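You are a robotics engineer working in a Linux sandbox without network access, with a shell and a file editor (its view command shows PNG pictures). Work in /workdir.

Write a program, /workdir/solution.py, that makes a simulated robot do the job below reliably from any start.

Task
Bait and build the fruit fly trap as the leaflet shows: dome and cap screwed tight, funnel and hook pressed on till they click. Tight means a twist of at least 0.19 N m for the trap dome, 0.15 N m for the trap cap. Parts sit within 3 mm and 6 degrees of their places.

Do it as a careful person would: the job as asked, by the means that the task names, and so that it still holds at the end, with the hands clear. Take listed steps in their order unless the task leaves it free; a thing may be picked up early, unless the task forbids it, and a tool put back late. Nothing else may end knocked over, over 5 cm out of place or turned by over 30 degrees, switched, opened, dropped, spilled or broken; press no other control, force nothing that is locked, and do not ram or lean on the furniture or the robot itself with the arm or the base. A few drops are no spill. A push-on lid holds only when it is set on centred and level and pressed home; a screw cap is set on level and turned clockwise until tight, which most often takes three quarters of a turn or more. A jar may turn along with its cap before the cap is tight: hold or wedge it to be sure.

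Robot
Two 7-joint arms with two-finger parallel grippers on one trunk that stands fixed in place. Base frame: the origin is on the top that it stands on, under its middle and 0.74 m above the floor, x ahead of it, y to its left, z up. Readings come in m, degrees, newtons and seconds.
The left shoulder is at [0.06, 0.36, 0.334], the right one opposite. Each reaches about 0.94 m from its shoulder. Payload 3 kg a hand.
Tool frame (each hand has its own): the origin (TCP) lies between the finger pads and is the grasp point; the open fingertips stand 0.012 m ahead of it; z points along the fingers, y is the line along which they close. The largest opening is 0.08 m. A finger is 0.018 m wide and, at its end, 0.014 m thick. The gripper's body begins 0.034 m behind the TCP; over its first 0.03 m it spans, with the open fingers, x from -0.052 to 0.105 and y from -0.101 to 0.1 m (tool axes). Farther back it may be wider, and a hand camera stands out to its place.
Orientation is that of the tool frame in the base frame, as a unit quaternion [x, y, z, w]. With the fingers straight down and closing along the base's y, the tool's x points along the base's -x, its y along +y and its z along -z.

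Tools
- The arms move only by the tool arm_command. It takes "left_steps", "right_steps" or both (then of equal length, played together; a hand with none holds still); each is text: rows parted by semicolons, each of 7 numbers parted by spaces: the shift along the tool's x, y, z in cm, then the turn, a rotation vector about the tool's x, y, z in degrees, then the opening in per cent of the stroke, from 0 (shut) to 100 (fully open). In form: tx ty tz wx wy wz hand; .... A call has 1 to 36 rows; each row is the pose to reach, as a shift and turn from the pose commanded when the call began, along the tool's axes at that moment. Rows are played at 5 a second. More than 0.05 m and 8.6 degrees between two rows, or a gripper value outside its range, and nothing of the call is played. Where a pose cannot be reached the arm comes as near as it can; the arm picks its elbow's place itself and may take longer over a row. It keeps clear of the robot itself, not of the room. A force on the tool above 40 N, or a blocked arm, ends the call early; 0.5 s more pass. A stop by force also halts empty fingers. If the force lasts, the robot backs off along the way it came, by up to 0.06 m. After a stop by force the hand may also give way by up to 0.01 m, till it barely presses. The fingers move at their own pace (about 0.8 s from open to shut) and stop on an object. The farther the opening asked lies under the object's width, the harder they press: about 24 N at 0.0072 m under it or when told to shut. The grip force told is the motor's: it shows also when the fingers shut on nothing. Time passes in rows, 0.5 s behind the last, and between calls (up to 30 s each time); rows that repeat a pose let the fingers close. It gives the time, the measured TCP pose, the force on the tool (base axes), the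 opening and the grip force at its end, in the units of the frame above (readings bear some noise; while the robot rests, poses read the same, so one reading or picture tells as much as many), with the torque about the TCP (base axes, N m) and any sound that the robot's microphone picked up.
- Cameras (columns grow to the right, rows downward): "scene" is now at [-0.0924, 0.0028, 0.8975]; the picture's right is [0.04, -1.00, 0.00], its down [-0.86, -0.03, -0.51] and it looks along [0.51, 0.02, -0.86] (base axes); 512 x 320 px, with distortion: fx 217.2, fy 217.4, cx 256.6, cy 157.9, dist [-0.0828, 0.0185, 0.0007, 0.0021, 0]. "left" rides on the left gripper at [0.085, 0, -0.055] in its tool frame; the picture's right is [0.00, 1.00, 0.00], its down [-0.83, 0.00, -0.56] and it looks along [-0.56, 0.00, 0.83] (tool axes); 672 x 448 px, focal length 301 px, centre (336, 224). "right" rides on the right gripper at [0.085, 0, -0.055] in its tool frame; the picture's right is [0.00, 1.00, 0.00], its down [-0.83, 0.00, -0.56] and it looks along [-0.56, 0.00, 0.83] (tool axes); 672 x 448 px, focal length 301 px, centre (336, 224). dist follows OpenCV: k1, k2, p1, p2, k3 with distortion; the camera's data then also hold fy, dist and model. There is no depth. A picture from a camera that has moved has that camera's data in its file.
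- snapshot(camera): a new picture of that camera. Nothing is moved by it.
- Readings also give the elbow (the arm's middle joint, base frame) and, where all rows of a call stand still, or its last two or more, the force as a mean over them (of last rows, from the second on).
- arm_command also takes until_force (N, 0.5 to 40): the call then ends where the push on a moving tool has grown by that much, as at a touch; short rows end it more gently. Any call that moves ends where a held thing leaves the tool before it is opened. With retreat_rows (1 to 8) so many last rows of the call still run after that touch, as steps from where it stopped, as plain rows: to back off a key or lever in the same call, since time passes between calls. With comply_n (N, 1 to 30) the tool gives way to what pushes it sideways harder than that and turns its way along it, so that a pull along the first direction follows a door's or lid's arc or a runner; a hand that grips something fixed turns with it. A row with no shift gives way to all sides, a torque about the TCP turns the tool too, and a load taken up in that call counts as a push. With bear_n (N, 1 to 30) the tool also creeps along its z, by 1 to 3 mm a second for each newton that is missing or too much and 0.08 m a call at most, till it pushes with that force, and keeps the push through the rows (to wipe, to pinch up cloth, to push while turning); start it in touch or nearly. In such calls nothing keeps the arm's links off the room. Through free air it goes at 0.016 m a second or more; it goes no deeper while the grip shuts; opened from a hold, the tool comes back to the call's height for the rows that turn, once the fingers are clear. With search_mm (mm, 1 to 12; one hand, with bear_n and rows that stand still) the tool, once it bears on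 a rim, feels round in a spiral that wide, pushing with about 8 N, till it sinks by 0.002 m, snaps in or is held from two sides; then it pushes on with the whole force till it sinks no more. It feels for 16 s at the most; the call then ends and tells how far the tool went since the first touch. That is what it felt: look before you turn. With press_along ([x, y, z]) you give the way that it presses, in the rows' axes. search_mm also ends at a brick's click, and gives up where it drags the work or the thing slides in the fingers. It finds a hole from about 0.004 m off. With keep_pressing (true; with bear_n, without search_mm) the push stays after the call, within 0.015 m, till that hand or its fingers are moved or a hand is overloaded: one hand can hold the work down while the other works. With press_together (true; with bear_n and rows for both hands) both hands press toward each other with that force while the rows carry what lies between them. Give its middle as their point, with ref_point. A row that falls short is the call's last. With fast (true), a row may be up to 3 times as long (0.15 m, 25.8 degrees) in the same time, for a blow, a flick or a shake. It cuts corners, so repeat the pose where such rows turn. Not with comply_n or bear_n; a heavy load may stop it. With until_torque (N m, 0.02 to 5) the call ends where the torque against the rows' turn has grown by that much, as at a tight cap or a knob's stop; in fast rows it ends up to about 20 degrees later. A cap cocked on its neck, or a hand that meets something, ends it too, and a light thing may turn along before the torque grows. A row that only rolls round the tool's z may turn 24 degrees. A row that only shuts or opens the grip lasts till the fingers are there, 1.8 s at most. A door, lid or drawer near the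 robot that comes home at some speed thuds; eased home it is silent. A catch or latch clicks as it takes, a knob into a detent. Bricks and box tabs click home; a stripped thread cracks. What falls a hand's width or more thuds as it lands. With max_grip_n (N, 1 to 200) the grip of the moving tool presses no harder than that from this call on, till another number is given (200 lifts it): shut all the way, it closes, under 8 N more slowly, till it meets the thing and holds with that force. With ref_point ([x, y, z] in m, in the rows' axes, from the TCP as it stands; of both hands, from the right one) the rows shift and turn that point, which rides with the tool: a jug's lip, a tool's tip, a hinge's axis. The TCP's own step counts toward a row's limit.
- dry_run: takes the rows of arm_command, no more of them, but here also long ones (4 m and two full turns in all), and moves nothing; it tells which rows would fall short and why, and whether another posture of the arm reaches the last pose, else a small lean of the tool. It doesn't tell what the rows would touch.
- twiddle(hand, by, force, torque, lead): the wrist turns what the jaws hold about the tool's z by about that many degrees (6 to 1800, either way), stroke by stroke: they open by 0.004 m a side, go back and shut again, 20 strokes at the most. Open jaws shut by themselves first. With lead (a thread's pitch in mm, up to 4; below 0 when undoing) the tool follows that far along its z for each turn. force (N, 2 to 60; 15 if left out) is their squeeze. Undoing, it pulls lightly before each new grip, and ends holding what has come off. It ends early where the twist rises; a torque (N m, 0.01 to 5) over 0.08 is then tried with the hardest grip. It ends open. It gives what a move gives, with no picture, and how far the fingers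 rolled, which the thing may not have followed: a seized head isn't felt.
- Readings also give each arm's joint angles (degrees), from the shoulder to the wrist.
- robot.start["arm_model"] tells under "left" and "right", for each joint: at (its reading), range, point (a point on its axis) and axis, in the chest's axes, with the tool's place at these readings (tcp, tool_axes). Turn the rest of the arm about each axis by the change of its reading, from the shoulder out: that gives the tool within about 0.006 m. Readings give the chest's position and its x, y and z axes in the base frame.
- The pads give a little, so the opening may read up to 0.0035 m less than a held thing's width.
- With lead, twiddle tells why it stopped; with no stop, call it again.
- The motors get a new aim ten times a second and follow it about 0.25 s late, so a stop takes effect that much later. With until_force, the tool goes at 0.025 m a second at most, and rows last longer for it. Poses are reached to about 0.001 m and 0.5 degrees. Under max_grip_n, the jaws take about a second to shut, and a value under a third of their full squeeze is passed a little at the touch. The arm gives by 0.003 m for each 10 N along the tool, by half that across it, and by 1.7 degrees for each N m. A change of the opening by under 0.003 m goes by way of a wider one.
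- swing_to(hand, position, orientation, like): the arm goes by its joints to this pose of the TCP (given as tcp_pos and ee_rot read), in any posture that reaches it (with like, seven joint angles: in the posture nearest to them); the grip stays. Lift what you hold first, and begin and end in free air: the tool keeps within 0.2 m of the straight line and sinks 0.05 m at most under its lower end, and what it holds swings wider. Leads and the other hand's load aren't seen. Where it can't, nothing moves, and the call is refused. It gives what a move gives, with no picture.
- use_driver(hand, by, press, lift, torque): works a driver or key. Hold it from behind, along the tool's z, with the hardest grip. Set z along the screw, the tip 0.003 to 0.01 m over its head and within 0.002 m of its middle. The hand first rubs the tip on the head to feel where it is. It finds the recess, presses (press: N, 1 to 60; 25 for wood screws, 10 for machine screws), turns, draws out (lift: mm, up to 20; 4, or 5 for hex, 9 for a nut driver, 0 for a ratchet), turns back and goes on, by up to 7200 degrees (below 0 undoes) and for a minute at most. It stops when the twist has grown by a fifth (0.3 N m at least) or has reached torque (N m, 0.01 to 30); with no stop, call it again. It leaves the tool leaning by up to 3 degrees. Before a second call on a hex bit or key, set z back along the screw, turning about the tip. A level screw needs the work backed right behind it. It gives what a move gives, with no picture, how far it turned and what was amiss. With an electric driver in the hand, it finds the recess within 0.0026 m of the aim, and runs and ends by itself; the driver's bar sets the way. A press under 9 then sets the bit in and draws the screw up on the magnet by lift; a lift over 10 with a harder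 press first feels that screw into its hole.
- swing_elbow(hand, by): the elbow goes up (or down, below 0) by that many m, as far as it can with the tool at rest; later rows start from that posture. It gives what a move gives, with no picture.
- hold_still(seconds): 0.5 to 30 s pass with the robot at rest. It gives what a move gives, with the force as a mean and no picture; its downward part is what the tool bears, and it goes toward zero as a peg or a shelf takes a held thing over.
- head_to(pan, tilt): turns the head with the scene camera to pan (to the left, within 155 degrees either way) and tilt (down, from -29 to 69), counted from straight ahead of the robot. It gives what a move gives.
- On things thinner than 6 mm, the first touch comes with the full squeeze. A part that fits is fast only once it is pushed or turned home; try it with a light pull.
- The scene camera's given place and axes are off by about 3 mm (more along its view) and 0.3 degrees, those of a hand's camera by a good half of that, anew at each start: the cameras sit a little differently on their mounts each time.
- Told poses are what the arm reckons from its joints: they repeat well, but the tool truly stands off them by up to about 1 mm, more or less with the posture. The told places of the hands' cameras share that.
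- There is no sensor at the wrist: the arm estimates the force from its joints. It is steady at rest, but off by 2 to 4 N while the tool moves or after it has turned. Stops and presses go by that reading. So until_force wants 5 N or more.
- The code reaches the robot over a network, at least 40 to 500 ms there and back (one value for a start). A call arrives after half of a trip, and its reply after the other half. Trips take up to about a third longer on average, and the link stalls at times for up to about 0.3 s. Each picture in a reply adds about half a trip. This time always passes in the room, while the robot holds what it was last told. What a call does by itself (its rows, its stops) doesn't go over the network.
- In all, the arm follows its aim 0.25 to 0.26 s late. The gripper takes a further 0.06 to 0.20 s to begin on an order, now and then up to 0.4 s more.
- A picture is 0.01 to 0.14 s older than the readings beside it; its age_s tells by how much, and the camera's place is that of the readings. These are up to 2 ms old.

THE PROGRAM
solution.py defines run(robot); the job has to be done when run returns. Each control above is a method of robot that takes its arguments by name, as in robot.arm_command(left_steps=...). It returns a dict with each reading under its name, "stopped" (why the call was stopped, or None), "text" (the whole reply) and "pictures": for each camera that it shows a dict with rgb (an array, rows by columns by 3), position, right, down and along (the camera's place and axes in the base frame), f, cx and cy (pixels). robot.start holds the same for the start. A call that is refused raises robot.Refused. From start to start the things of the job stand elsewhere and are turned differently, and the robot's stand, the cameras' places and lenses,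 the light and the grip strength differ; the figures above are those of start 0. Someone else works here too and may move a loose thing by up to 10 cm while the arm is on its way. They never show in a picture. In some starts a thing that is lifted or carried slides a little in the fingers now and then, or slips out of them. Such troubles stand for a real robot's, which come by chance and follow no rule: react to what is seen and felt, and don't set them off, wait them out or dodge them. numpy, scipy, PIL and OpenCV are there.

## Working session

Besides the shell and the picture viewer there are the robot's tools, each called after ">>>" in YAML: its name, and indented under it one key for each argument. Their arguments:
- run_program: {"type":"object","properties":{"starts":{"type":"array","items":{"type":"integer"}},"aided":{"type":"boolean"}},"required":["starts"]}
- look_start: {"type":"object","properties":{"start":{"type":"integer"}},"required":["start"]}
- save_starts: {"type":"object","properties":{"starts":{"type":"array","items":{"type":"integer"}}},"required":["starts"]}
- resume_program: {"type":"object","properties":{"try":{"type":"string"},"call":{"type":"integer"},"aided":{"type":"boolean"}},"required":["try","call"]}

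Start 0 reads:
t: 0.0
left_tcp_pos: [0.5575, 0.3463, 0.2667]
left_ee_rot: [-0.001, 1.0, 0.0, 0.0]
left_wrist_force: [0.0, 0.0, 0.0]
left_torque: [0.0, 0.0, 0.0]
left_finger_gap: 0.0802
left_finger_force: 0.1
left_joint angles: [1.8, -3.9, -0.2, 133.5, 0.0, 50.4, 1.7]
left_elbow: [0.1211, 0.358, 0.655]
right_tcp_pos: [0.6513, -0.2141, 0.2803]
right_ee_rot: [0.0, 1.0, 0.0, 0.0]
right_wrist_force: [0.0, 0.0, 0.0]
right_torque: [0.0, 0.0, 0.0]
right_finger_gap: 0.0802
right_finger_force: 0.1
right_joint angles: [9.8, 13.2, 4.3, 109.2, -1.2, 57.6, 14.6]
right_elbow: [0.2091, -0.328, 0.623]
chest position: [0.0002, -0.0, 0.3342]
chest axes: [[1.0, 0.0, 0.0], [0.0, 1.0, 0.0], [0.0, 0.0, 1.0]]
head pan, tilt: [2.3, 59.1]
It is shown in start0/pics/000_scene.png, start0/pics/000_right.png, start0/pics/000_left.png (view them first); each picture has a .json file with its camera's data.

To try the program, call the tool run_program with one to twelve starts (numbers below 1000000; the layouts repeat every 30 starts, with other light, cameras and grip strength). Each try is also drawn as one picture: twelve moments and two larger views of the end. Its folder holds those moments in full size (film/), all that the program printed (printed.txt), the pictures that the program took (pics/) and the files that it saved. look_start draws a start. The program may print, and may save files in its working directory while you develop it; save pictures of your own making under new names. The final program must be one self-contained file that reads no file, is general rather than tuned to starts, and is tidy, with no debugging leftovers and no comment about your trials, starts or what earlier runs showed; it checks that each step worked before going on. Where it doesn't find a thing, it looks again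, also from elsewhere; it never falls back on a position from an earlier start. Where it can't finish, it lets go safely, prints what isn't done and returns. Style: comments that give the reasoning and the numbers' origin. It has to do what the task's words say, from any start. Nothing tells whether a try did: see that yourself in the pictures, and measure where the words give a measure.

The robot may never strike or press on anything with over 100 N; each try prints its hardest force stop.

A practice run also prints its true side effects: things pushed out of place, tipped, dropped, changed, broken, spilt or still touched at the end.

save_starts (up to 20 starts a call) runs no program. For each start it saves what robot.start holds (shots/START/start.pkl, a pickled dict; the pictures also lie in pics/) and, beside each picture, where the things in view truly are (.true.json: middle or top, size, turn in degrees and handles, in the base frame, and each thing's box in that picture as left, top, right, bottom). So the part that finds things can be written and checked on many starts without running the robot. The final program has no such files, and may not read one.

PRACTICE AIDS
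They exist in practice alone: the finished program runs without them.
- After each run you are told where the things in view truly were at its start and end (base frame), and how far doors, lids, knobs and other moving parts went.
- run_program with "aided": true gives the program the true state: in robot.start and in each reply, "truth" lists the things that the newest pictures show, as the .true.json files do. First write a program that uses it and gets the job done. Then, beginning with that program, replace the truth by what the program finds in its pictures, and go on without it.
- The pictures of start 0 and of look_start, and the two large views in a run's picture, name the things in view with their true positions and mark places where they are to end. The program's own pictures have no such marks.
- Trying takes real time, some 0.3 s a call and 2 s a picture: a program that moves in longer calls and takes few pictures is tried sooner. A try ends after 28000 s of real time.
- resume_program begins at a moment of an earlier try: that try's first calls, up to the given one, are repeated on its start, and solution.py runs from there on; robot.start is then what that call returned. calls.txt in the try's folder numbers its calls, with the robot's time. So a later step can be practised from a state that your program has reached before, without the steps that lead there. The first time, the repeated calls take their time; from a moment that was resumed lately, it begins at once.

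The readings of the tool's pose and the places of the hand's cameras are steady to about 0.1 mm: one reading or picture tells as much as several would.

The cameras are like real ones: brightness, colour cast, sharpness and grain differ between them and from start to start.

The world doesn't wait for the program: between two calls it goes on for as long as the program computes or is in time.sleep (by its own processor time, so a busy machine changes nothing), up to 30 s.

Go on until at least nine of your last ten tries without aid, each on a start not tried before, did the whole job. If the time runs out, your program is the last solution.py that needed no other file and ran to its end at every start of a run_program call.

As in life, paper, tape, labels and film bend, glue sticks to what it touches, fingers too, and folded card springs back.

```bash
cd /workdir && ls -laR . | head -50 && cat start0/pics/*.json && nproc && free -g && python3 -c "import cv2, scipy, numpy; print(cv2.__version__, scipy.__version__, numpy.__version__)"
```

```text
.:
total 16
drwxr-xr-x  4 agent agent 4096 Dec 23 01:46 .
drwxr-xr-x 22 root  root  4096 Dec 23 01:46 ..
drwxr-xr-x  2 agent agent 4096 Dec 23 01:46 pics
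drwxr-xr-x  3 agent agent 4096 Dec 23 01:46 start0

./pics:
total 8
drwxr-xr-x 2 agent agent 4096 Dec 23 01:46 .
drwxr-xr-x 4 agent agent 4096 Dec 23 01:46 ..

./start0:
total 12
drwxr-xr-x 3 agent agent 4096 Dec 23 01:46 .
drwxr-xr-x 4 agent agent 4096 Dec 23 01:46 ..
drwxr-xr-x 2 agent agent 4096 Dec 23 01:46 pics

./start0/pics:
total 884
drwxr-xr-x 2 agent agent   4096 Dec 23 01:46 .
drwxr-xr-x 3 agent agent   4096 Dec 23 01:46 ..
-rw-r--r-- 1 agent agent    196 Jan  1  1970 000_left.json
-rw-r--r-- 1 agent agent 316551 Jan  1  1970 000_left.png
-rw-r--r-- 1 agent agent    195 Jan  1  1970 000_right.json
-rw-r--r-- 1 agent agent 298228 Jan  1  1970 000_right.png
-rw-r--r-- 1 agent agent    276 Jan  1  1970 000_scene.json
-rw-r--r-- 1 agent agent 264589 Jan  1  1970 000_scene.png
{"position": [0.4736, 0.3459, 0.3213], "right": [-0.0006, 1.0, 0.0012], "down": [0.8273, -0.0002, 0.5618], "along": [0.5618, 0.0013, -0.8273], "f": 301.2, "cx": 336.0, "cy": 224.0, "age_s": 0.103}{"position": [0.5667, -0.2142, 0.3344], "right": [0.002, 1.0, 0.0015], "down": [0.8272, -0.0025, 0.5618], "along": [0.5618, 0.0001, -0.8272], "f": 301.2, "cx": 336.0, "cy": 224.0, "age_s": 0.094}{"position": [-0.0924, 0.0028, 0.8975], "right": [0.0402, -0.9992, 0.0], "down": [-0.8577, -0.0345, -0.513], "along": [0.5126, 0.0206, -0.8584], "f": 217.2, "cx": 256.6, "cy": 157.9, "fy": 217.4, "dist": [-0.0828, 0.0185, 0.0007, 0.0021, 0], "model": "radial", "age_s": 0.096}2
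               total        used        free      shared  buff/cache   available
Mem:               3           0           3           0           0           3
Swap:              0           0           0
4.12.0 1.16.1 2.3.5
```

View /workdir/start0/pics/000_scene.png

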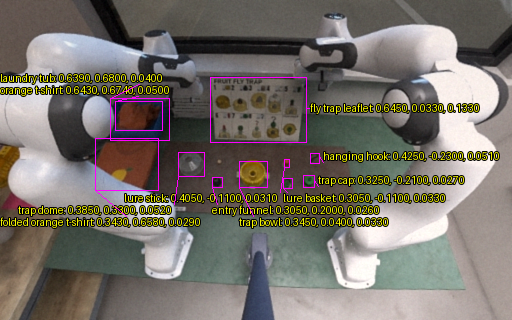

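View /workdir/start0/pics/000_right.png

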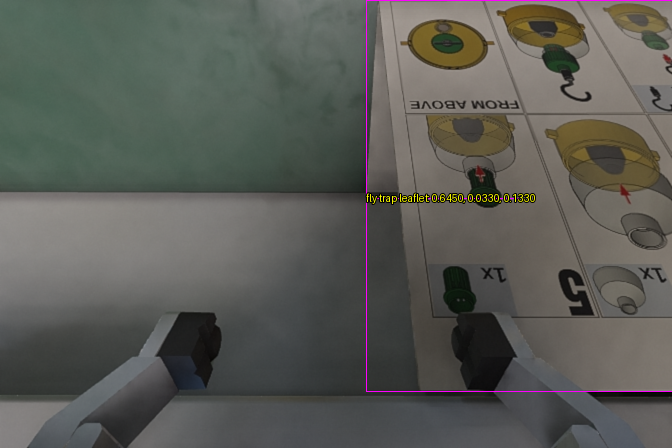

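View /workdir/start0/pics/000_left.png

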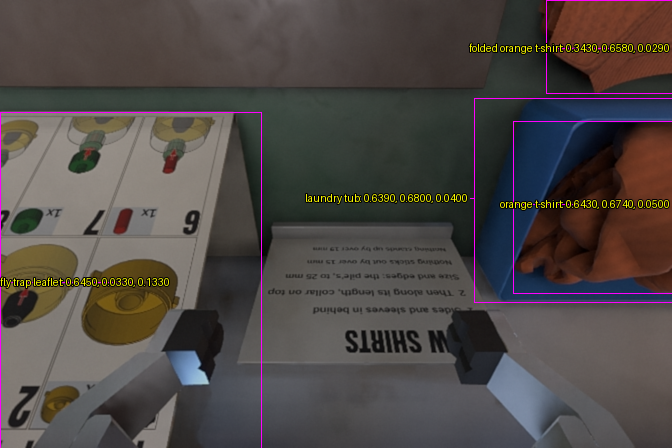

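>>> save_starts:
  starts: [0,1,2,3,4,5,6,7,8,9,10,11,12,13,14,15,16,17,18,19]

```text
shots/0: start.pkl, pics/000_scene.true.json, pics/000_right.true.json, pics/000_left.true.json
shots/1: start.pkl, pics/000_scene.true.json, pics/000_right.true.json, pics/000_left.true.json
shots/2: start.pkl, pics/000_scene.true.json, pics/000_right.true.json, pics/000_left.true.json
shots/3: start.pkl, pics/000_scene.true.json, pics/000_right.true.json, pics/000_left.true.json
shots/4: start.pkl, pics/000_scene.true.json, pics/000_right.true.json, pics/000_left.true.json
shots/5: start.pkl, pics/000_scene.true.json, pics/000_right.true.json, pics/000_left.true.json
shots/6: start.pkl, pics/000_scene.true.json, pics/000_right.true.json, pics/000_left.true.json
shots/7: start.pkl, pics/000_scene.true.json, pics/000_right.true.json, pics/000_left.true.json
shots/8: start.pkl, pics/000_scene.true.json, pics/000_right.true.json, pics/000_left.true.json
shots/9: start.pkl, pics/000_scene.true.json, pics/000_right.true.json, pics/000_left.true.json
shots/10: start.pkl, pics/000_scene.true.json, pics/000_right.true.json, pics/000_left.true.json
shots/11: start.pkl, pics/000_scene.true.json, pics/000_right.true.json, pics/000_left.true.json
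shots/12: start.pkl, pics/000_scene.true.json, pics/000_right.true.json, pics/000_left.true.json
shots/13: start.pkl, pics/000_scene.true.json, pics/000_right.true.json, pics/000_left.true.json
shots/14: start.pkl, pics/000_scene.true.json, pics/000_right.true.json, pics/000_left.true.json
shots/15: start.pkl, pics/000_scene.true.json, pics/000_right.true.json, pics/000_left.true.json
shots/16: start.pkl, pics/000_scene.true.json, pics/000_right.true.json, pics/000_left.true.json
shots/17: start.pkl, pics/000_scene.true.json, pics/000_right.true.json, pics/000_left.true.json
shots/18: start.pkl, pics/000_scene.true.json, pics/000_right.true.json, pics/000_left.true.json
shots/19: start.pkl, pics/000_scene.true.json, pics/000_right.true.json, pics/000_left.true.json
```

```bash
cd /workdir && ls shots/0/pics; cat shots/0/pics/000_scene.true.json; echo; python3 -c "
import pickle
d=pickle.load(open('shots/0/start.pkl','rb'))
for k,v in d.items():
    if k=='pictures':
        for c,p in v.items(): print(c,{a:(b.shape if hasattr(b,'shape') else b) for a,b in p.items()})
    else: print(k,repr(v))
"
```

```text
000_left.json
000_left.png
000_left.true.json
000_right.json
000_right.png
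000_right.true.json
000_scene.json
000_scene.png
000_scene.true.json
{"time_s": 0.0, "things": [{"name": "lure basket", "centre": [0.305, -0.11, 0.033], "size": [0.037, 0.037, 0.05], "yaw": -90.0, "tilt": 0, "foot_top_z": [0.008, 0.058], "box": [283, 178, 292, 188]}, {"name": "lure stick", "centre": [0.405, -0.11, 0.031], "size": [0.021, 0.021, 0.045], "yaw": -90.0, "tilt": 0, "foot_top_z": [0.008, 0.053], "box": [284, 159, 289, 167]}, {"name": "entry funnel", "centre": [0.305, 0.2, 0.026], "size": [0.041, 0.041, 0.036], "yaw": -90.0, "tilt": 0, "foot_top_z": [0.008, 0.044], "box": [212, 177, 222, 187]}, {"name": "trap dome", "centre": [0.385, 0.33, 0.052], "size": [0.112, 0.112, 0.088], "yaw": -90.0, "tilt": 0, "foot_top_z": [0.008, 0.096], "box": [178, 152, 204, 176]}, {"name": "trap cap", "centre": [0.325, -0.21, 0.027], "size": [0.045, 0.045, 0.038], "yaw": -90.0, "tilt": 0, "foot_top_z": [0.008, 0.046], "box": [303, 175, 314, 187]}, {"name": "hanging hook", "centre": [0.425, -0.23, 0.051], "size": [0.041, 0.014, 0.083], "yaw": -90.0, "tilt": 0, "foot_top_z": [0.01, 0.093], "box": [310, 153, 319, 163]}, {"name": "fly trap leaflet", "centre": [0.645, 0.033, 0.133], "size": [0.42, 0.193, 0.265], "yaw": -90.0, "tilt": 0, "foot_top_z": [0.0, 0.265], "box": [210, 77, 306, 142]}, {"name": "orange t-shirt", "centre": [0.643, 0.674, 0.05], "corners": [[0.738, 0.573, 0.019], [0.723, 0.769, 0.009], [0.598, 0.791, 0.015], [0.556, 0.588, 0.074]], "top_z": 0.146, "own_corners": [[0.74, 0.632, 0.006], [0.709, 0.65, 0.005], [0.74, 0.714, 0.034], [0.739, 0.7, 0.008]], "lies_open": 0.12, "neck": [0.587, 0.695, 0.085], "box": [115, 101, 162, 130]}, {"name": "laundry tub", "centre": [0.639, 0.68, 0.04], "size": [0.29, 0.212, 0.08], "yaw": -90.0, "tilt": 0, "foot_top_z": [0.0, 0.08], "box":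 [110, 98, 169, 140]}, {"name": "trap bowl", "centre": [0.345, 0.04, 0.033], "size": [0.132, 0.11, 0.05], "yaw": -90.0, "tilt": 0, "foot_top_z": [0.008, 0.058], "box": [239, 161, 267, 187]}, {"name": "folded orange t-shirt", "centre": [0.343, 0.658, 0.029], "size": [0.286, 0.372, 0.02], "yaw": -89.0, "tilt": 0, "foot_top_z": [0.02, 0.039], "box": [95, 138, 158, 190]}]}
stopped None
text 't: 0.0\nleft_tcp_pos: [0.5575, 0.3463, 0.2667]\nleft_ee_rot: [-0.001, 1.0, 0.0, 0.0]\nleft_wrist_force: [0.0, 0.0, 0.0]\nleft_torque: [0.0, 0.0, 0.0]\nleft_finger_gap: 0.0802\nleft_finger_force: 0.1\nleft_joint angles: [1.8, -3.9, -0.2, 133.5, 0.0, 50.4, 1.7]\nleft_elbow: [0.1211, 0.358, 0.655]\nright_tcp_pos: [0.6513, -0.2141, 0.2803]\nright_ee_rot: [0.0, 1.0, 0.0, 0.0]\nright_wrist_force: [0.0, 0.0, 0.0]\nright_torque: [0.0, 0.0, 0.0]\nright_finger_gap: 0.0802\nright_finger_force: 0.1\nright_joint angles: [9.8, 13.2, 4.3, 109.2, -1.2, 57.6, 14.6]\nright_elbow: [0.2091, -0.328, 0.623]\nchest position: [0.0002, -0.0, 0.3342]\nchest axes: [[1.0, 0.0, 0.0], [0.0, 1.0, 0.0], [0.0, 0.0, 1.0]]\nhead pan, tilt: [2.3, 59.1]'
t 0.0
left_tcp_pos [0.5575, 0.3463, 0.2667]
left_ee_rot [-0.001, 1.0, 0.0, 0.0]
left_wrist_force [0.0, 0.0, 0.0]
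left_torque [0.0, 0.0, 0.0]
left_finger_gap 0.0802
left_finger_force 0.1
left_joint angles [1.8, -3.9, -0.2, 133.5, 0.0, 50.4, 1.7]
left_elbow [0.1211, 0.358, 0.655]
right_tcp_pos [0.6513, -0.2141, 0.2803]
right_ee_rot [0.0, 1.0, 0.0, 0.0]
right_wrist_force [0.0, 0.0, 0.0]
right_torque [0.0, 0.0, 0.0]
right_finger_gap 0.0802
right_finger_force 0.1
right_joint angles [9.8, 13.2, 4.3, 109.2, -1.2, 57.6, 14.6]
right_elbow [0.2091, -0.328, 0.623]
chest position [0.0002, -0.0, 0.3342]
chest axes [[1.0, 0.0, 0.0], [0.0, 1.0, 0.0], [0.0, 0.0, 1.0]]
head pan, tilt [2.3, 59.1]
scene {'position': (3,), 'right': (3,), 'down': (3,), 'along': (3,), 'f': 217.2, 'cx': 256.6, 'cy': 157.9, 'fy': 217.4, 'dist': (5,), 'model': 'radial', 'age_s': 0.096, 'rgb': (320, 512, 3)}
right {'position': (3,), 'right': (3,), 'down': (3,), 'along': (3,), 'f': 301.2, 'cx': 336.0, 'cy': 224.0, 'age_s': 0.094, 'rgb': (448, 672, 3)}
left {'position': (3,), 'right': (3,), 'down': (3,), 'along': (3,), 'f': 301.2, 'cx': 336.0, 'cy': 224.0, 'age_s': 0.103, 'rgb': (448, 672, 3)}
arm_model {'left': {'at': [1.8, -3.86, -0.23, 133.46, 0.0, 50.37, 1.71], 'range': [[-164.0, 164.0], [-99.0, 99.0], [-164.0, 164.0], [6.0, 174.0], [-164.0, 164.0], [-33.0, 179.0], [-209.0, 119.0]], 'point': [[0.06, 0.36, 0.0], [0.06, 0.36, 0.0], [0.0387, 0.3607, 0.3153], [0.121, 0.3584, 0.3209], [0.4693, 0.3488, 0.1397], [0.4693, 0.3488, 0.1397], [0.5574, 0.3464, 0.0327]], 'axis': [[0.0, 0.0, -1.0], [0.0314, 0.9995, 0.0], [0.0673, -0.0021, -0.9977], [0.0274, 0.9996, -0.0003], [-0.7702, 0.0213, 0.6374], [0.0274, 0.9996, -0.0003], [-0.0006, 0.0003, 1.0]], 'slides': [False, False, False, False, False, False, False], 'tcp': [0.5574, 0.3463, -0.0673], 'tool_axes': [[-1.0, -0.0025, -0.0006], [-0.0024, 1.0, -0.0003], [0.0006, -0.0003, -1.0]]},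 'right': {'at': [9.84, 13.17, 4.27, 109.22, -1.17, 57.61, 14.63], 'range': [[-164.0, 164.0], [-99.0, 99.0], [-164.0, 164.0], [6.0, 174.0], [-164.0, 164.0], [-33.0, 179.0], [-209.0, 119.0]], 'point': [[0.06, -0.36, 0.0], [0.06, -0.36, 0.0], [0.1309, -0.3477, 0.3077], [0.2088, -0.328, 0.289], [0.5659, -0.2366, 0.1533], [0.5659, -0.2366, 0.1533], [0.6511, -0.2144, 0.0463]], 'axis': [[0.0, 0.0, 1.0], [-0.1709, 0.9853, 0.0], [0.2244, 0.0389, 0.9737], [-0.2418, 0.9702, 0.017], [0.8175, 0.2131, -0.535], [-0.2524, 0.9676, -0.0002], [0.0009, 0.0, -1.0]], 'slides': [False, False, False, False, False, False, False], 'tcp': [0.6512, -0.2144, -0.0537], 'tool_axes': [[-1.0, 0.0002, -0.0009], [0.0002, 1.0, 0.0], [0.0009, 0.0, -1.0]]}}
```

```bash
cd /workdir && python3 -c "
from PIL import Image
W=Image.new('RGB',(512*4,320*5))
for i in range(20):
    W.paste(Image.open(f'shots/{i}/pics/000_scene.png'),(512*(i%4),320*(i//4)))
W.save('/tmp/all.png')
"
```

```text
(no output)
```

View /tmp/all.png

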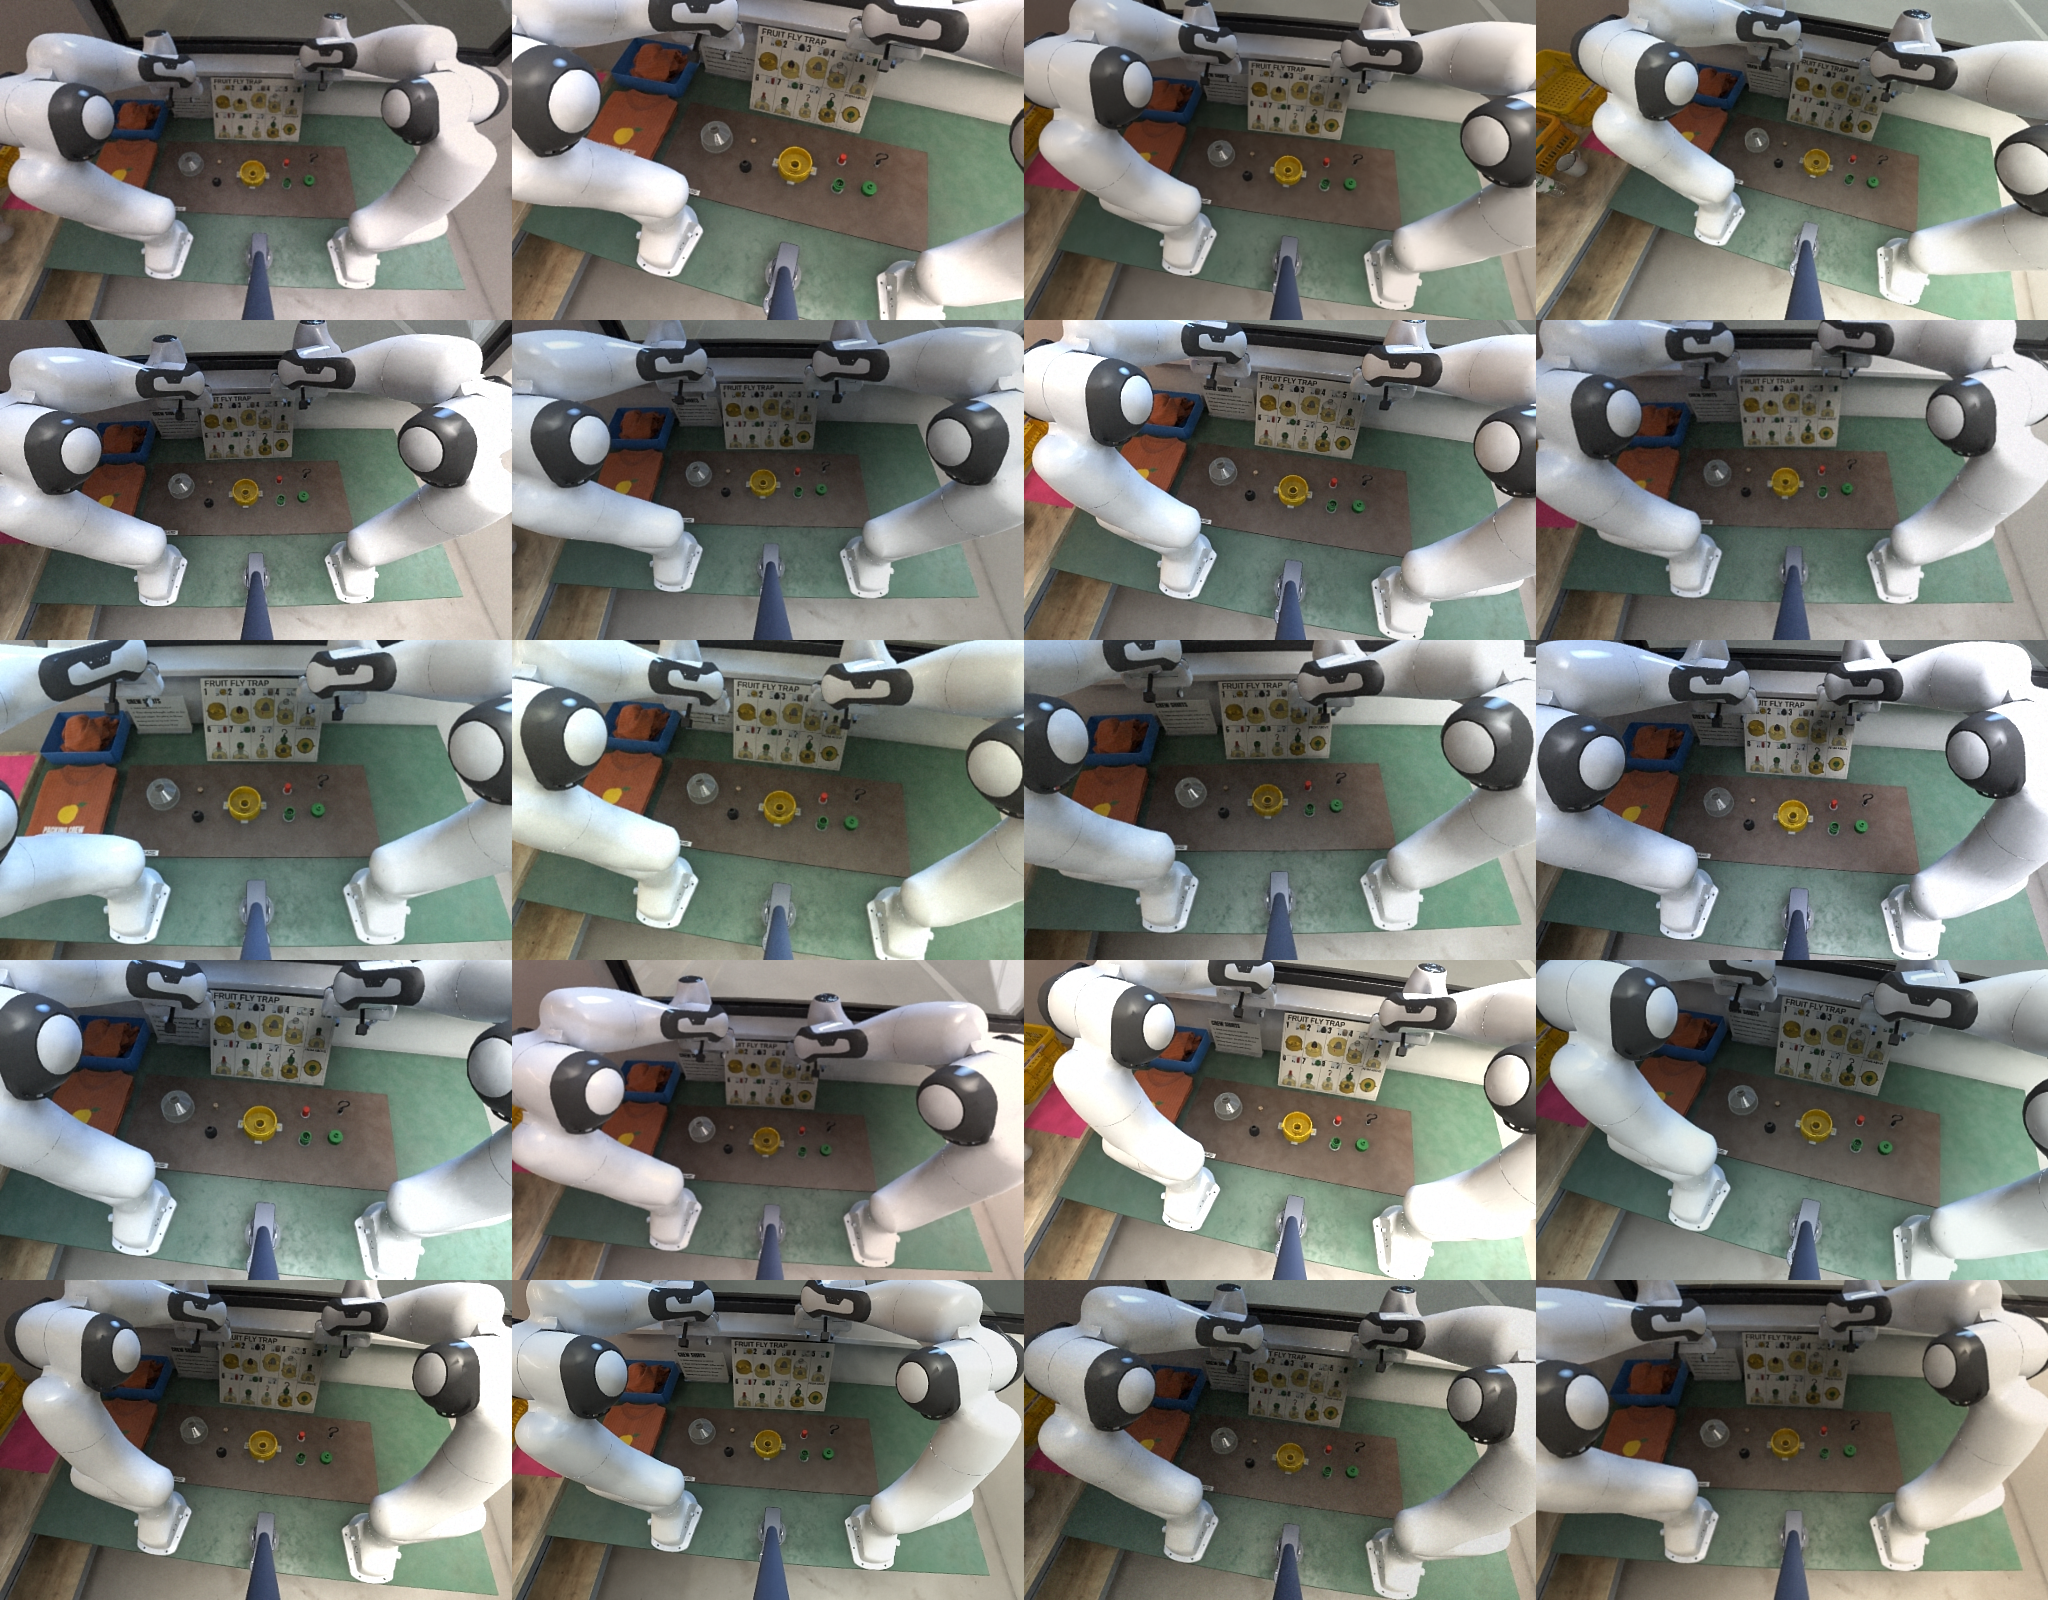

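```bash
cd /workdir && python3 -c "
import json,pickle
names=['trap bowl','entry funnel','trap dome','lure basket','lure stick','trap cap','hanging hook','fly trap leaflet']
for i in range(20):
    T={t['name']:t for t in json.load(open(f'shots/{i}/pics/000_scene.true.json'))['things']}
    d=pickle.load(open(f'shots/{i}/start.pkl','rb'))
    print(i,' | '.join('%s %s'%(T[n]['centre'],T[n]['yaw']) if n in T else '-' for n in names))
    print('    ',[n for n in T if n not in names], d['left_tcp_pos'], d['right_tcp_pos'], d['head pan, tilt'], d['pictures']['scene']['f'], d['pictures']['left']['f'],d['pictures']['right']['f'], d['pictures']['scene']['position'],d['chest position'])
for i in range(20):
    T={t['name']:t for t in json.load(open(f'shots/{i}/pics/000_scene.true.json'))['things']}
    print(i,' | '.join('%s'%(T[n]['size']) if n in T else '-' for n in names))
"
```

```text
0 [0.345, 0.04, 0.033] -90.0 | [0.305, 0.2, 0.026] -90.0 | [0.385, 0.33, 0.052] -90.0 | [0.305, -0.11, 0.033] -90.0 | [0.405, -0.11, 0.031] -90.0 | [0.325, -0.21, 0.027] -90.0 | [0.425, -0.23, 0.051] -90.0 | [0.645, 0.033, 0.133] -90.0
     ['orange t-shirt', 'laundry tub', 'folded orange t-shirt'] [0.5575, 0.3463, 0.2667] [0.6513, -0.2141, 0.2803] [2.3, 59.1] 217.2 301.2 301.2 [-0.0924  0.0028  0.8975] [0.0002, -0.0, 0.3342]
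1 [0.345, 0.04, 0.033] -90.0 | [0.305, 0.2, 0.026] -90.0 | [0.385, 0.33, 0.052] -90.0 | [0.305, -0.11, 0.033] -90.0 | [0.405, -0.11, 0.031] -90.0 | [0.325, -0.21, 0.027] -90.0 | [0.425, -0.23, 0.051] -90.0 | [0.643, 0.047, 0.133] -91.0
     ['yeast tablet', 'fly trap board', 'orange t-shirt', 'folded orange t-shirt'] [0.4935, 0.3418, 0.3097] [0.5811, -0.1254, 0.3131] [14.5, 61.6] 290.4 301.2 301.2 [-0.0973  0.0163  0.8947] [-0.0001, 0.0002, 0.3339]
2 [0.345, 0.04, 0.033] -90.0 | [0.305, 0.2, 0.026] -90.0 | [0.385, 0.33, 0.052] -90.0 | [0.305, -0.11, 0.033] -90.0 | [0.405, -0.11, 0.031] -90.0 | [0.325, -0.21, 0.027] -90.0 | [0.425, -0.23, 0.051] -90.0 | [0.639, 0.041, 0.133] -89.0
     ['orange t-shirt', 'laundry tub', 'fly trap board'] [0.579, 0.3508, 0.2652] [0.5763, -0.1618, 0.3067] [8.0, 60.1] 242.0 301.2 301.2 [-0.0942  0.0093  0.8964] [-0.0, 0.0, 0.334]
3 [0.345, 0.04, 0.033] -90.0 | [0.305, 0.2, 0.026] -90.0 | [0.385, 0.33, 0.052] -90.0 | [0.305, -0.11, 0.033] -90.0 | [0.405, -0.11, 0.031] -90.0 | [0.325, -0.21, 0.027] -90.0 | [0.425, -0.23, 0.051] -90.0 | [0.641, 0.025, 0.133] -91.0
     ['fly trap board'] [0.5666, 0.2791, 0.3199] [0.5456, -0.1273, 0.3085] [16.0, 62.1] 222.5 301.2 301.2 [-0.0983  0.0177  0.8942] [0.0, 0.0001, 0.3341]
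4 [0.345, 0.04, 0.033] -90.0 | [0.305, 0.2, 0.026] -90.0 | [0.385, 0.33, 0.052] -90.0 | [0.305, -0.11, 0.033] -90.0 | [0.405, -0.11, 0.031] -90.0 | [0.325, -0.21, 0.027] -90.0 | [0.425, -0.23, 0.051] -90.0 | [0.641, 0.029, 0.133] -89.0
     ['fly trap board'] [0.5632, 0.2509, 0.2955] [0.566, -0.1612, 0.3335] [-1.1, 58.9] 221.7 301.2 301.2 [-0.0922 -0.0013  0.8979] [0.0001, 0.0001, 0.334]
5 [0.345, 0.04, 0.033] -90.0 | [0.305, 0.2, 0.026] -90.0 | [0.385, 0.33, 0.052] -90.0 | [0.305, -0.11, 0.033] -90.0 | [0.405, -0.11, 0.031] -90.0 | [0.325, -0.21, 0.027] -90.0 | [0.425, -0.23, 0.051] -90.0 | [0.64, 0.02, 0.133] -89.0
     [] [0.5497, 0.3099, 0.3223] [0.5668, -0.201, 0.3217] [1.6, 61.8] 224.8 301.2 301.2 [-0.0954  0.0019  0.8945] [-0.0, 0.0001, 0.3342]
6 [0.345, 0.04, 0.033] -90.0 | [0.305, 0.2, 0.026] -90.0 | [0.385, 0.33, 0.052] -90.0 | [0.305, -0.11, 0.033] -90.0 | [0.405, -0.11, 0.031] -90.0 | [0.325, -0.21, 0.027] -90.0 | [0.425, -0.23, 0.051] -90.0 | [0.646, 0.028, 0.133] -90.0
     ['orange t-shirt', 'laundry tub'] [0.5923, 0.3328, 0.3018] [0.6055, -0.2004, 0.2849] [9.6, 60.2] 254.4 301.2 301.2 [-0.0946  0.0111  0.8963] [-0.0002, -0.0, 0.3339]
7 - | [0.305, 0.2, 0.026] -90.0 | [0.385, 0.33, 0.052] -90.0 | [0.305, -0.11, 0.033] -90.0 | [0.405, -0.11, 0.031] -90.0 | [0.325, -0.21, 0.027] -90.0 | [0.425, -0.23, 0.051] -90.0 | [0.639, 0.03, 0.133] -89.0
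     [] [0.6061, 0.2948, 0.317] [0.6281, -0.1458, 0.3399] [1.4, 61.7] 238.4 301.2 301.2 [-0.0954  0.0015  0.8946] [-0.0002, 0.0, 0.3338]
8 [0.345, 0.04, 0.033] -90.0 | [0.305, 0.2, 0.026] -90.0 | [0.385, 0.33, 0.052] -90.0 | [0.305, -0.11, 0.033] -90.0 | [0.405, -0.11, 0.031] -90.0 | [0.325, -0.21, 0.027] -90.0 | [0.425, -0.23, 0.051] -90.0 | [0.639, -0.022, 0.133] -91.0
     ['yeast tablet', 'fly trap board'] [0.4839, 0.3377, 0.3619] [0.5463, -0.2167, 0.2733] [0.2, 61.9] 283.2 301.2 301.2 [-9.560e-02  2.000e-04  8.943e-01] [0.0001, -0.0002, 0.3339]
9 [0.345, 0.04, 0.033] -90.0 | [0.305, 0.2, 0.026] -90.0 | [0.385, 0.33, 0.052] -90.0 | [0.305, -0.11, 0.033] -90.0 | [0.405, -0.11, 0.031] -90.0 | [0.325, -0.21, 0.027] -90.0 | [0.425, -0.23, 0.051] -90.0 | [0.648, 0.042, 0.133] -90.0
     ['yeast tablet', 'fly trap board', 'orange t-shirt', 'folded orange t-shirt', 'laundry tub'] [0.5215, 0.3244, 0.2546] [0.564, -0.116, 0.2678] [8.3, 61.3] 277.1 301.2 301.2 [-0.0956  0.0093  0.8951] [0.0001, 0.0001, 0.3341]
10 [0.345, 0.04, 0.033] -90.0 | [0.305, 0.2, 0.026] -90.0 | [0.385, 0.33, 0.052] -90.0 | [0.305, -0.11, 0.033] -90.0 | [0.405, -0.11, 0.031] -90.0 | [0.325, -0.21, 0.027] -90.0 | [0.425, -0.23, 0.051] -90.0 | [0.648, 0.002, 0.133] -90.0
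     ['yeast tablet', 'fly trap board', 'orange t-shirt', 'laundry tub'] [0.5802, 0.3576, 0.3245] [0.5436, -0.1345, 0.27] [-0.9, 62.2] 266.5 301.2 301.2 [-0.096 -0.001  0.894] [0.0001, -0.0002, 0.3341]
11 [0.345, 0.04, 0.033] -90.0 | [0.305, 0.2, 0.026] -90.0 | [0.385, 0.33, 0.052] -90.0 | [0.305, -0.11, 0.033] -90.0 | [0.405, -0.11, 0.031] -90.0 | [0.325, -0.21, 0.027] -90.0 | [0.425, -0.23, 0.051] -90.0 | [0.643, 0.043, 0.133] -91.0
     ['yeast tablet', 'fly trap board'] [0.5477, 0.2658, 0.3042] [0.6087, -0.1184, 0.2795] [4.5, 59.4] 263.3 301.2 301.2 [-0.0929  0.0053  0.8972] [0.0003, -0.0, 0.3339]
12 [0.345, 0.04, 0.033] -90.0 | [0.305, 0.2, 0.026] -90.0 | [0.385, 0.33, 0.052] -90.0 | [0.305, -0.11, 0.033] -90.0 | [0.405, -0.11, 0.031] -90.0 | [0.325, -0.21, 0.027] -90.0 | [0.425, -0.23, 0.051] -90.0 | [0.639, 0.032, 0.133] -91.0
     ['yeast tablet', 'fly trap board', 'orange t-shirt'] [0.5469, 0.2956, 0.2634] [0.5831, -0.2103, 0.2729] [6.1, 61.5] 293.9 301.2 301.2 [-0.0954  0.0069  0.8949] [0.0002, -0.0001, 0.3342]
13 [0.345, 0.04, 0.033] -90.0 | [0.305, 0.2, 0.026] -90.0 | [0.385, 0.33, 0.052] -90.0 | [0.305, -0.11, 0.033] -90.0 | [0.405, -0.11, 0.031] -90.0 | [0.325, -0.21, 0.027] -90.0 | [0.425, -0.23, 0.051] -90.0 | [0.639, 0.038, 0.133] -90.0
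     ['fly trap board'] [0.558, 0.2689, 0.3065] [0.547, -0.1176, 0.2715] [4.0, 57.3] 228.4 301.2 301.2 [-0.0905  0.0049  0.8997] [-0.0001, -0.0001, 0.334]
14 - | [0.305, 0.2, 0.026] -90.0 | [0.385, 0.33, 0.052] -90.0 | [0.305, -0.11, 0.033] -90.0 | [0.405, -0.11, 0.031] -90.0 | [0.325, -0.21, 0.027] -90.0 | [0.425, -0.23, 0.051] -90.0 | [0.642, -0.051, 0.133] -90.0
     [] [0.6226, 0.2774, 0.3073] [0.6073, -0.2411, 0.2595] [11.7, 61.1] 252.6 301.2 301.2 [-0.096   0.0133  0.8953] [-0.0002, -0.0, 0.3341]
15 [0.345, 0.04, 0.033] -90.0 | [0.305, 0.2, 0.026] -90.0 | [0.385, 0.33, 0.052] -90.0 | [0.305, -0.11, 0.033] -90.0 | [0.405, -0.11, 0.031] -90.0 | [0.325, -0.21, 0.027] -90.0 | [0.425, -0.23, 0.051] -90.0 | [0.645, 0.044, 0.133] -90.0
     ['yeast tablet', 'fly trap board', 'orange t-shirt', 'laundry tub'] [0.598, 0.3452, 0.2935] [0.5557, -0.1158, 0.3132] [14.1, 61.7] 271.2 301.2 301.2 [-0.0972  0.0157  0.8947] [-0.0, 0.0001, 0.334]
16 [0.345, 0.04, 0.033] -90.0 | [0.305, 0.2, 0.026] -90.0 | [0.385, 0.33, 0.052] -90.0 | [0.305, -0.11, 0.033] -90.0 | [0.405, -0.11, 0.031] -90.0 | [0.325, -0.21, 0.027] -90.0 | [0.425, -0.23, 0.051] -90.0 | [0.644, 0.045, 0.133] -92.0
     ['orange t-shirt'] [0.631, 0.2928, 0.2581] [0.661, -0.2046, 0.2571] [6.7, 61.0] 245.2 301.2 301.2 [-0.0949  0.0076  0.8954] [0.0001, 0.0002, 0.3339]
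17 - | [0.305, 0.2, 0.026] -90.0 | [0.385, 0.33, 0.052] -90.0 | [0.305, -0.11, 0.033] -90.0 | [0.405, -0.11, 0.031] -90.0 | [0.325, -0.21, 0.027] -90.0 | [0.425, -0.23, 0.051] -90.0 | [0.641, 0.006, 0.133] -88.0
     ['orange t-shirt'] [0.5973, 0.3276, 0.3294] [0.658, -0.1275, 0.3325] [4.4, 61.2] 234.4 301.2 301.2 [-0.095   0.005   0.8952] [0.0001, -0.0001, 0.3342]
18 [0.345, 0.04, 0.033] -90.0 | [0.305, 0.2, 0.026] -90.0 | [0.385, 0.33, 0.052] -90.0 | [0.305, -0.11, 0.033] -90.0 | [0.405, -0.11, 0.031] -90.0 | [0.325, -0.21, 0.027] -90.0 | [0.425, -0.23, 0.051] -90.0 | [0.644, 0.051, 0.133] -91.0
     ['fly trap board'] [0.5623, 0.259, 0.2946] [0.6512, -0.2249, 0.286] [8.9, 58.5] 239.9 301.2 301.2 [-0.0925  0.0106  0.8983] [0.0, 0.0001, 0.3339]
19 [0.345, 0.04, 0.033] -90.0 | [0.305, 0.2, 0.026] -90.0 | [0.385, 0.33, 0.052] -90.0 | [0.305, -0.11, 0.033] -90.0 | [0.405, -0.11, 0.031] -90.0 | [0.325, -0.21, 0.027] -90.0 | [0.425, -0.23, 0.051] -90.0 | [0.64, 0.01, 0.133] -91.0
     ['orange t-shirt', 'laundry tub', 'folded orange t-shirt', 'fly trap board'] [0.5234, 0.3665, 0.302] [0.6481, -0.1729, 0.2586] [1.8, 61.7] 248.1 301.2 301.2 [-0.0953  0.0021  0.8946] [0.0, 0.0001, 0.334]
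0 [0.132, 0.11, 0.05] | [0.041, 0.041, 0.036] | [0.112, 0.112, 0.088] | [0.037, 0.037, 0.05] | [0.021, 0.021, 0.045] | [0.045, 0.045, 0.038] | [0.041, 0.014, 0.083] | [0.42, 0.193, 0.265]
1 [0.132, 0.11, 0.05] | [0.041, 0.041, 0.036] | [0.112, 0.112, 0.088] | [0.037, 0.037, 0.05] | [0.021, 0.021, 0.045] | [0.045, 0.045, 0.038] | [0.041, 0.014, 0.083] | [0.42, 0.193, 0.265]
2 [0.132, 0.11, 0.05] | [0.041, 0.041, 0.036] | [0.112, 0.112, 0.088] | [0.037, 0.037, 0.05] | [0.021, 0.021, 0.045] | [0.045, 0.045, 0.038] | [0.041, 0.014, 0.083] | [0.42, 0.193, 0.265]
3 [0.132, 0.11, 0.05] | [0.041, 0.041, 0.036] | [0.112, 0.112, 0.088] | [0.037, 0.037, 0.05] | [0.021, 0.021, 0.045] | [0.045, 0.045, 0.038] | [0.041, 0.014, 0.083] | [0.42, 0.193, 0.265]
4 [0.132, 0.11, 0.05] | [0.041, 0.041, 0.036] | [0.112, 0.112, 0.088] | [0.037, 0.037, 0.05] | [0.021, 0.021, 0.045] | [0.045, 0.045, 0.038] | [0.041, 0.014, 0.083] | [0.42, 0.193, 0.265]
5 [0.132, 0.11, 0.05] | [0.041, 0.041, 0.036] | [0.112, 0.112, 0.088] | [0.037, 0.037, 0.05] | [0.021, 0.021, 0.045] | [0.045, 0.045, 0.038] | [0.041, 0.014, 0.083] | [0.42, 0.193, 0.265]
6 [0.132, 0.11, 0.05] | [0.041, 0.041, 0.036] | [0.112, 0.112, 0.088] | [0.037, 0.037, 0.05] | [0.021, 0.021, 0.045] | [0.045, 0.045, 0.038] | [0.041, 0.014, 0.083] | [0.42, 0.193, 0.265]
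7 - | [0.041, 0.041, 0.036] | [0.112, 0.112, 0.088] | [0.037, 0.037, 0.05] | [0.021, 0.021, 0.045] | [0.045, 0.045, 0.038] | [0.041, 0.014, 0.083] | [0.42, 0.193, 0.265]
8 [0.132, 0.11, 0.05] | [0.041, 0.041, 0.036] | [0.112, 0.112, 0.088] | [0.037, 0.037, 0.05] | [0.021, 0.021, 0.045] | [0.045, 0.045, 0.038] | [0.041, 0.014, 0.083] | [0.42, 0.193, 0.265]
9 [0.132, 0.11, 0.05] | [0.041, 0.041, 0.036] | [0.112, 0.112, 0.088] | [0.037, 0.037, 0.05] | [0.021, 0.021, 0.045] | [0.045, 0.045, 0.038] | [0.041, 0.014, 0.083] | [0.42, 0.193, 0.265]
10 [0.132, 0.11, 0.05] | [0.041, 0.041, 0.036] | [0.112, 0.112, 0.088] | [0.037, 0.037, 0.05] | [0.021, 0.021, 0.045] | [0.045, 0.045, 0.038] | [0.041, 0.014, 0.083] | [0.42, 0.193, 0.265]
11 [0.132, 0.11, 0.05] | [0.041, 0.041, 0.036] | [0.112, 0.112, 0.088] | [0.037, 0.037, 0.05] | [0.021, 0.021, 0.045] | [0.045, 0.045, 0.038] | [0.041, 0.014, 0.083] | [0.42, 0.193, 0.265]
12 [0.132, 0.11, 0.05] | [0.041, 0.041, 0.036] | [0.112, 0.112, 0.088] | [0.037, 0.037, 0.05] | [0.021, 0.021, 0.045] | [0.045, 0.045, 0.038] | [0.041, 0.014, 0.083] | [0.42, 0.193, 0.265]
13 [0.132, 0.11, 0.05] | [0.041, 0.041, 0.036] | [0.112, 0.112, 0.088] | [0.037, 0.037, 0.05] | [0.021, 0.021, 0.045] | [0.045, 0.045, 0.038] | [0.041, 0.014, 0.083] | [0.42, 0.193, 0.265]
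14 - | [0.041, 0.041, 0.036] | [0.112, 0.112, 0.088] | [0.037, 0.037, 0.05] | [0.021, 0.021, 0.045] | [0.045, 0.045, 0.038] | [0.041, 0.014, 0.083] | [0.42, 0.193, 0.265]
15 [0.132, 0.11, 0.05] | [0.041, 0.041, 0.036] | [0.112, 0.112, 0.088] | [0.037, 0.037, 0.05] | [0.021, 0.021, 0.045] | [0.045, 0.045, 0.038] | [0.041, 0.014, 0.083] | [0.42, 0.193, 0.265]
16 [0.132, 0.11, 0.05] | [0.041, 0.041, 0.036] | [0.112, 0.112, 0.088] | [0.037, 0.037, 0.05] | [0.021, 0.021, 0.045] | [0.045, 0.045, 0.038] | [0.041, 0.014, 0.083] | [0.42, 0.193, 0.265]
17 - | [0.041, 0.041, 0.036] | [0.112, 0.112, 0.088] | [0.037, 0.037, 0.05] | [0.021, 0.021, 0.045] | [0.045, 0.045, 0.038] | [0.041, 0.014, 0.083] | [0.42, 0.193, 0.265]
18 [0.132, 0.11, 0.05] | [0.041, 0.041, 0.036] | [0.112, 0.112, 0.088] | [0.037, 0.037, 0.05] | [0.021, 0.021, 0.045] | [0.045, 0.045, 0.038] | [0.041, 0.014, 0.083] | [0.42, 0.193, 0.265]
19 [0.132, 0.11, 0.05] | [0.041, 0.041, 0.036] | [0.112, 0.112, 0.088] | [0.037, 0.037, 0.05] | [0.021, 0.021, 0.045] | [0.045, 0.045, 0.038] | [0.041, 0.014, 0.083] | [0.42, 0.193, 0.265]
```

```bash
cd /workdir && python3 -c "
import json
for t in json.load(open('shots/1/pics/000_scene.true.json'))['things']: print(t)
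" && mkdir -p dev && cat > dev/base.py <<'EOF'
import numpy as np, cv2, pickle, json
from scipy.spatial.transform import Rotation as Rot
DOWN = np.diag([-1., 1., -1.])
def rz(d): return Rot.from_euler('z', d, degrees=True).as_matrix()
def ry(d): return Rot.from_euler('y', d, degrees=True).as_matrix()
def rx(d): return Rot.from_euler('x', d, degrees=True).as_matrix()
CAM = np.array([0.085, 0, -0.055]); ALONG = np.array([-0.5618, 0, 0.8273])
class B:
    def __init__(s, robot):
        s.r = robot; s.last = dict(robot.start)
        s.open = {h: (100 if s.last[h+'_finger_force'] < 3 else 0) for h in ('left','right')}
        for h in ('left','right'):
            if s.last[h+'_finger_force'] < 3: s.open[h] = min(100, s.last[h+'_finger_gap']/0.0008)
    def note(s, r, tag=''):
        s.last.update(r); return r
    def pos(s, h): return np.array(s.last[h+'_tcp_pos'])
    def rot(s, h): return Rot.from_quat(s.last[h+'_ee_rot']).as_matrix()
    def show(s, h, tag, r=None):
        r = r or s.last
        extra = [l for l in r['text'].split('\n') if not l.startswith(('left_','right_','chest','head','t:'))]
        print(tag, 't', r['t'], 'p', r[h+'_tcp_pos'], 'F', r[h+'_wrist_force'], 'T', r[h+'_torque'], 'gap', r[h+'_finger_gap'], 'gf', r[h+'_finger_force'], 'q', r[h+'_joint angles'], 'STOP', r['stopped'], extra)
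    def truth(s, *names):
        for t in s.last.get('truth', []) if isinstance(s.last.get('truth'), list) else s.last.get('truth', {}).get('things', []):
            if any(n in t['name'] for n in names): print('   TRUE', {k: v for k, v in t.items() if k != 'box'})
    def rows(s, h, rows, **kw):
        txt = '; '.join(' '.join('%.4f' % v for v in row) for row in rows)
        s.open[h] = rows[-1][6]
        return s.note(s.r.arm_command(**{h+'_steps': txt}, **kw))
    def go(s, h, p, R=None, op=None, step=0.04, turn=8, **kw):
        op = s.open[h] if op is None else op
        while True:
            p0, R0 = s.pos(h), s.rot(h)
            R1 = R0 if R is None else R
            d = R0.T @ (np.array(p) - p0); w = Rot.from_matrix(R0.T @ R1).as_rotvec(degrees=True)
            n = int(max(1, np.ceil(np.linalg.norm(d)/step), np.ceil(np.linalg.norm(w)/turn)))
            r = s.rows(h, [[*(d*100*k/n), *(w*k/n), op] for k in range(1, min(n, 36)+1)], **kw)
            if n <= 36 or r['stopped']: return r
    def grip(s, h, op, **kw):
        return s.rows(h, [[0,0,0,0,0,0,op]], **kw)
    def look(s, h, target, dist, R):
        c = np.array(target) - dist * (R @ ALONG)
        return s.go(h, c - R @ CAM, R)
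    def snap(s, cam):
        return s.note(s.r.snapshot(camera=cam))['pictures'][cam]
EOF
cat > dev/e1.py <<'EOF'
def run(robot):
    b = B(robot)
    r = b.go('left', [0.40, 0.42, 0.33]); print(r['text']); print(r.keys(), r['pictures'].keys())
    p = b.pos('right'); b.go('right', [p[0], p[1], 0.36])
    b.go('right', [0.40, -0.1, 0.36])
    R = ry(-35) @ DOWN
    for tgt, d in [([0.6, 0.033, 0.14], 0.30), ([0.615, -0.07, 0.185], 0.17), ([0.615, 0.033, 0.185], 0.17), ([0.615, 0.14, 0.185], 0.17), ([0.575, 0.14, 0.08], 0.17), ([0.575, 0.033, 0.08], 0.17), ([0.575, -0.07, 0.08], 0.17)]:
        if tgt[2] < 0.1: R = ry(-15) @ DOWN
        r = b.look('right', tgt, d, R); b.show('right', 'look')
        b.snap('right')
    b.go('right', [0.40, -0.1, 0.25], DOWN)
EOF
cat dev/base.py dev/e1.py > solution.py
```

```text
{'name': 'yeast tablet', 'centre': [0.405, 0.2, 0.017], 'size': [0.018, 0.018, 0.018], 'yaw': -90.0, 'tilt': 0, 'foot_top_z': [0.008, 0.026], 'box': [239, 138, 244, 145]}
{'name': 'lure basket', 'centre': [0.305, -0.11, 0.033], 'size': [0.037, 0.037, 0.05], 'yaw': -90.0, 'tilt': 0, 'foot_top_z': [0.008, 0.058], 'box': [320, 178, 333, 192]}
{'name': 'lure stick', 'centre': [0.405, -0.11, 0.031], 'size': [0.021, 0.021, 0.045], 'yaw': -90.0, 'tilt': 0, 'foot_top_z': [0.008, 0.053], 'box': [326, 153, 335, 164]}
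{'name': 'entry funnel', 'centre': [0.305, 0.2, 0.026], 'size': [0.041, 0.041, 0.036], 'yaw': -90.0, 'tilt': 0, 'foot_top_z': [0.008, 0.044], 'box': [227, 160, 240, 173]}
{'name': 'trap dome', 'centre': [0.385, 0.33, 0.052], 'size': [0.112, 0.112, 0.088], 'yaw': -90.0, 'tilt': 0, 'foot_top_z': [0.008, 0.096], 'box': [189, 121, 221, 154]}
{'name': 'trap cap', 'centre': [0.325, -0.21, 0.027], 'size': [0.045, 0.045, 0.038], 'yaw': -90.0, 'tilt': 0, 'foot_top_z': [0.008, 0.046], 'box': [349, 181, 364, 197]}
{'name': 'hanging hook', 'centre': [0.425, -0.23, 0.051], 'size': [0.041, 0.014, 0.083], 'yaw': -90.0, 'tilt': 0, 'foot_top_z': [0.01, 0.093], 'box': [363, 153, 376, 166]}
{'name': 'fly trap leaflet', 'centre': [0.643, 0.047, 0.133], 'size': [0.42, 0.193, 0.265], 'yaw': -91.0, 'tilt': 0, 'foot_top_z': [0.0, 0.265], 'box': [237, 26, 372, 133]}
{'name': 'trap bowl', 'centre': [0.345, 0.04, 0.033], 'size': [0.132, 0.11, 0.05], 'yaw': -90.0, 'tilt': 0, 'foot_top_z': [0.008, 0.058], 'box': [264, 147, 302, 183]}
{'name': 'fly trap board', 'centre': [0.345, 0.04, 0.01], 'size': [0.9, 0.36, 0.02], 'yaw': -90.0, 'tilt': 0, 'foot_top_z': [0.0, 0.021], 'box': [150, 102, 416, 253]}
{'name': 'orange t-shirt', 'centre': [0.643, 0.674, 0.05], 'corners': [[0.738, 0.573, 0.019], [0.723, 0.769, 0.009], [0.598, 0.791, 0.015], [0.556, 0.588, 0.074]], 'top_z': 0.146, 'own_corners': [[0.74, 0.632, 0.006], [0.709, 0.65, 0.005], [0.74, 0.714, 0.034], [0.739, 0.7, 0.008]], 'lies_open': 0.12, 'neck': [0.587, 0.695, 0.085], 'box': [117, 43, 177, 84]}
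{'name': 'folded orange t-shirt', 'centre': [0.343, 0.658, 0.029], 'size': [0.286, 0.372, 0.02], 'yaw': -89.0, 'tilt': 0, 'foot_top_z': [0.02, 0.039], 'box': [74, 88, 166, 161]}
```

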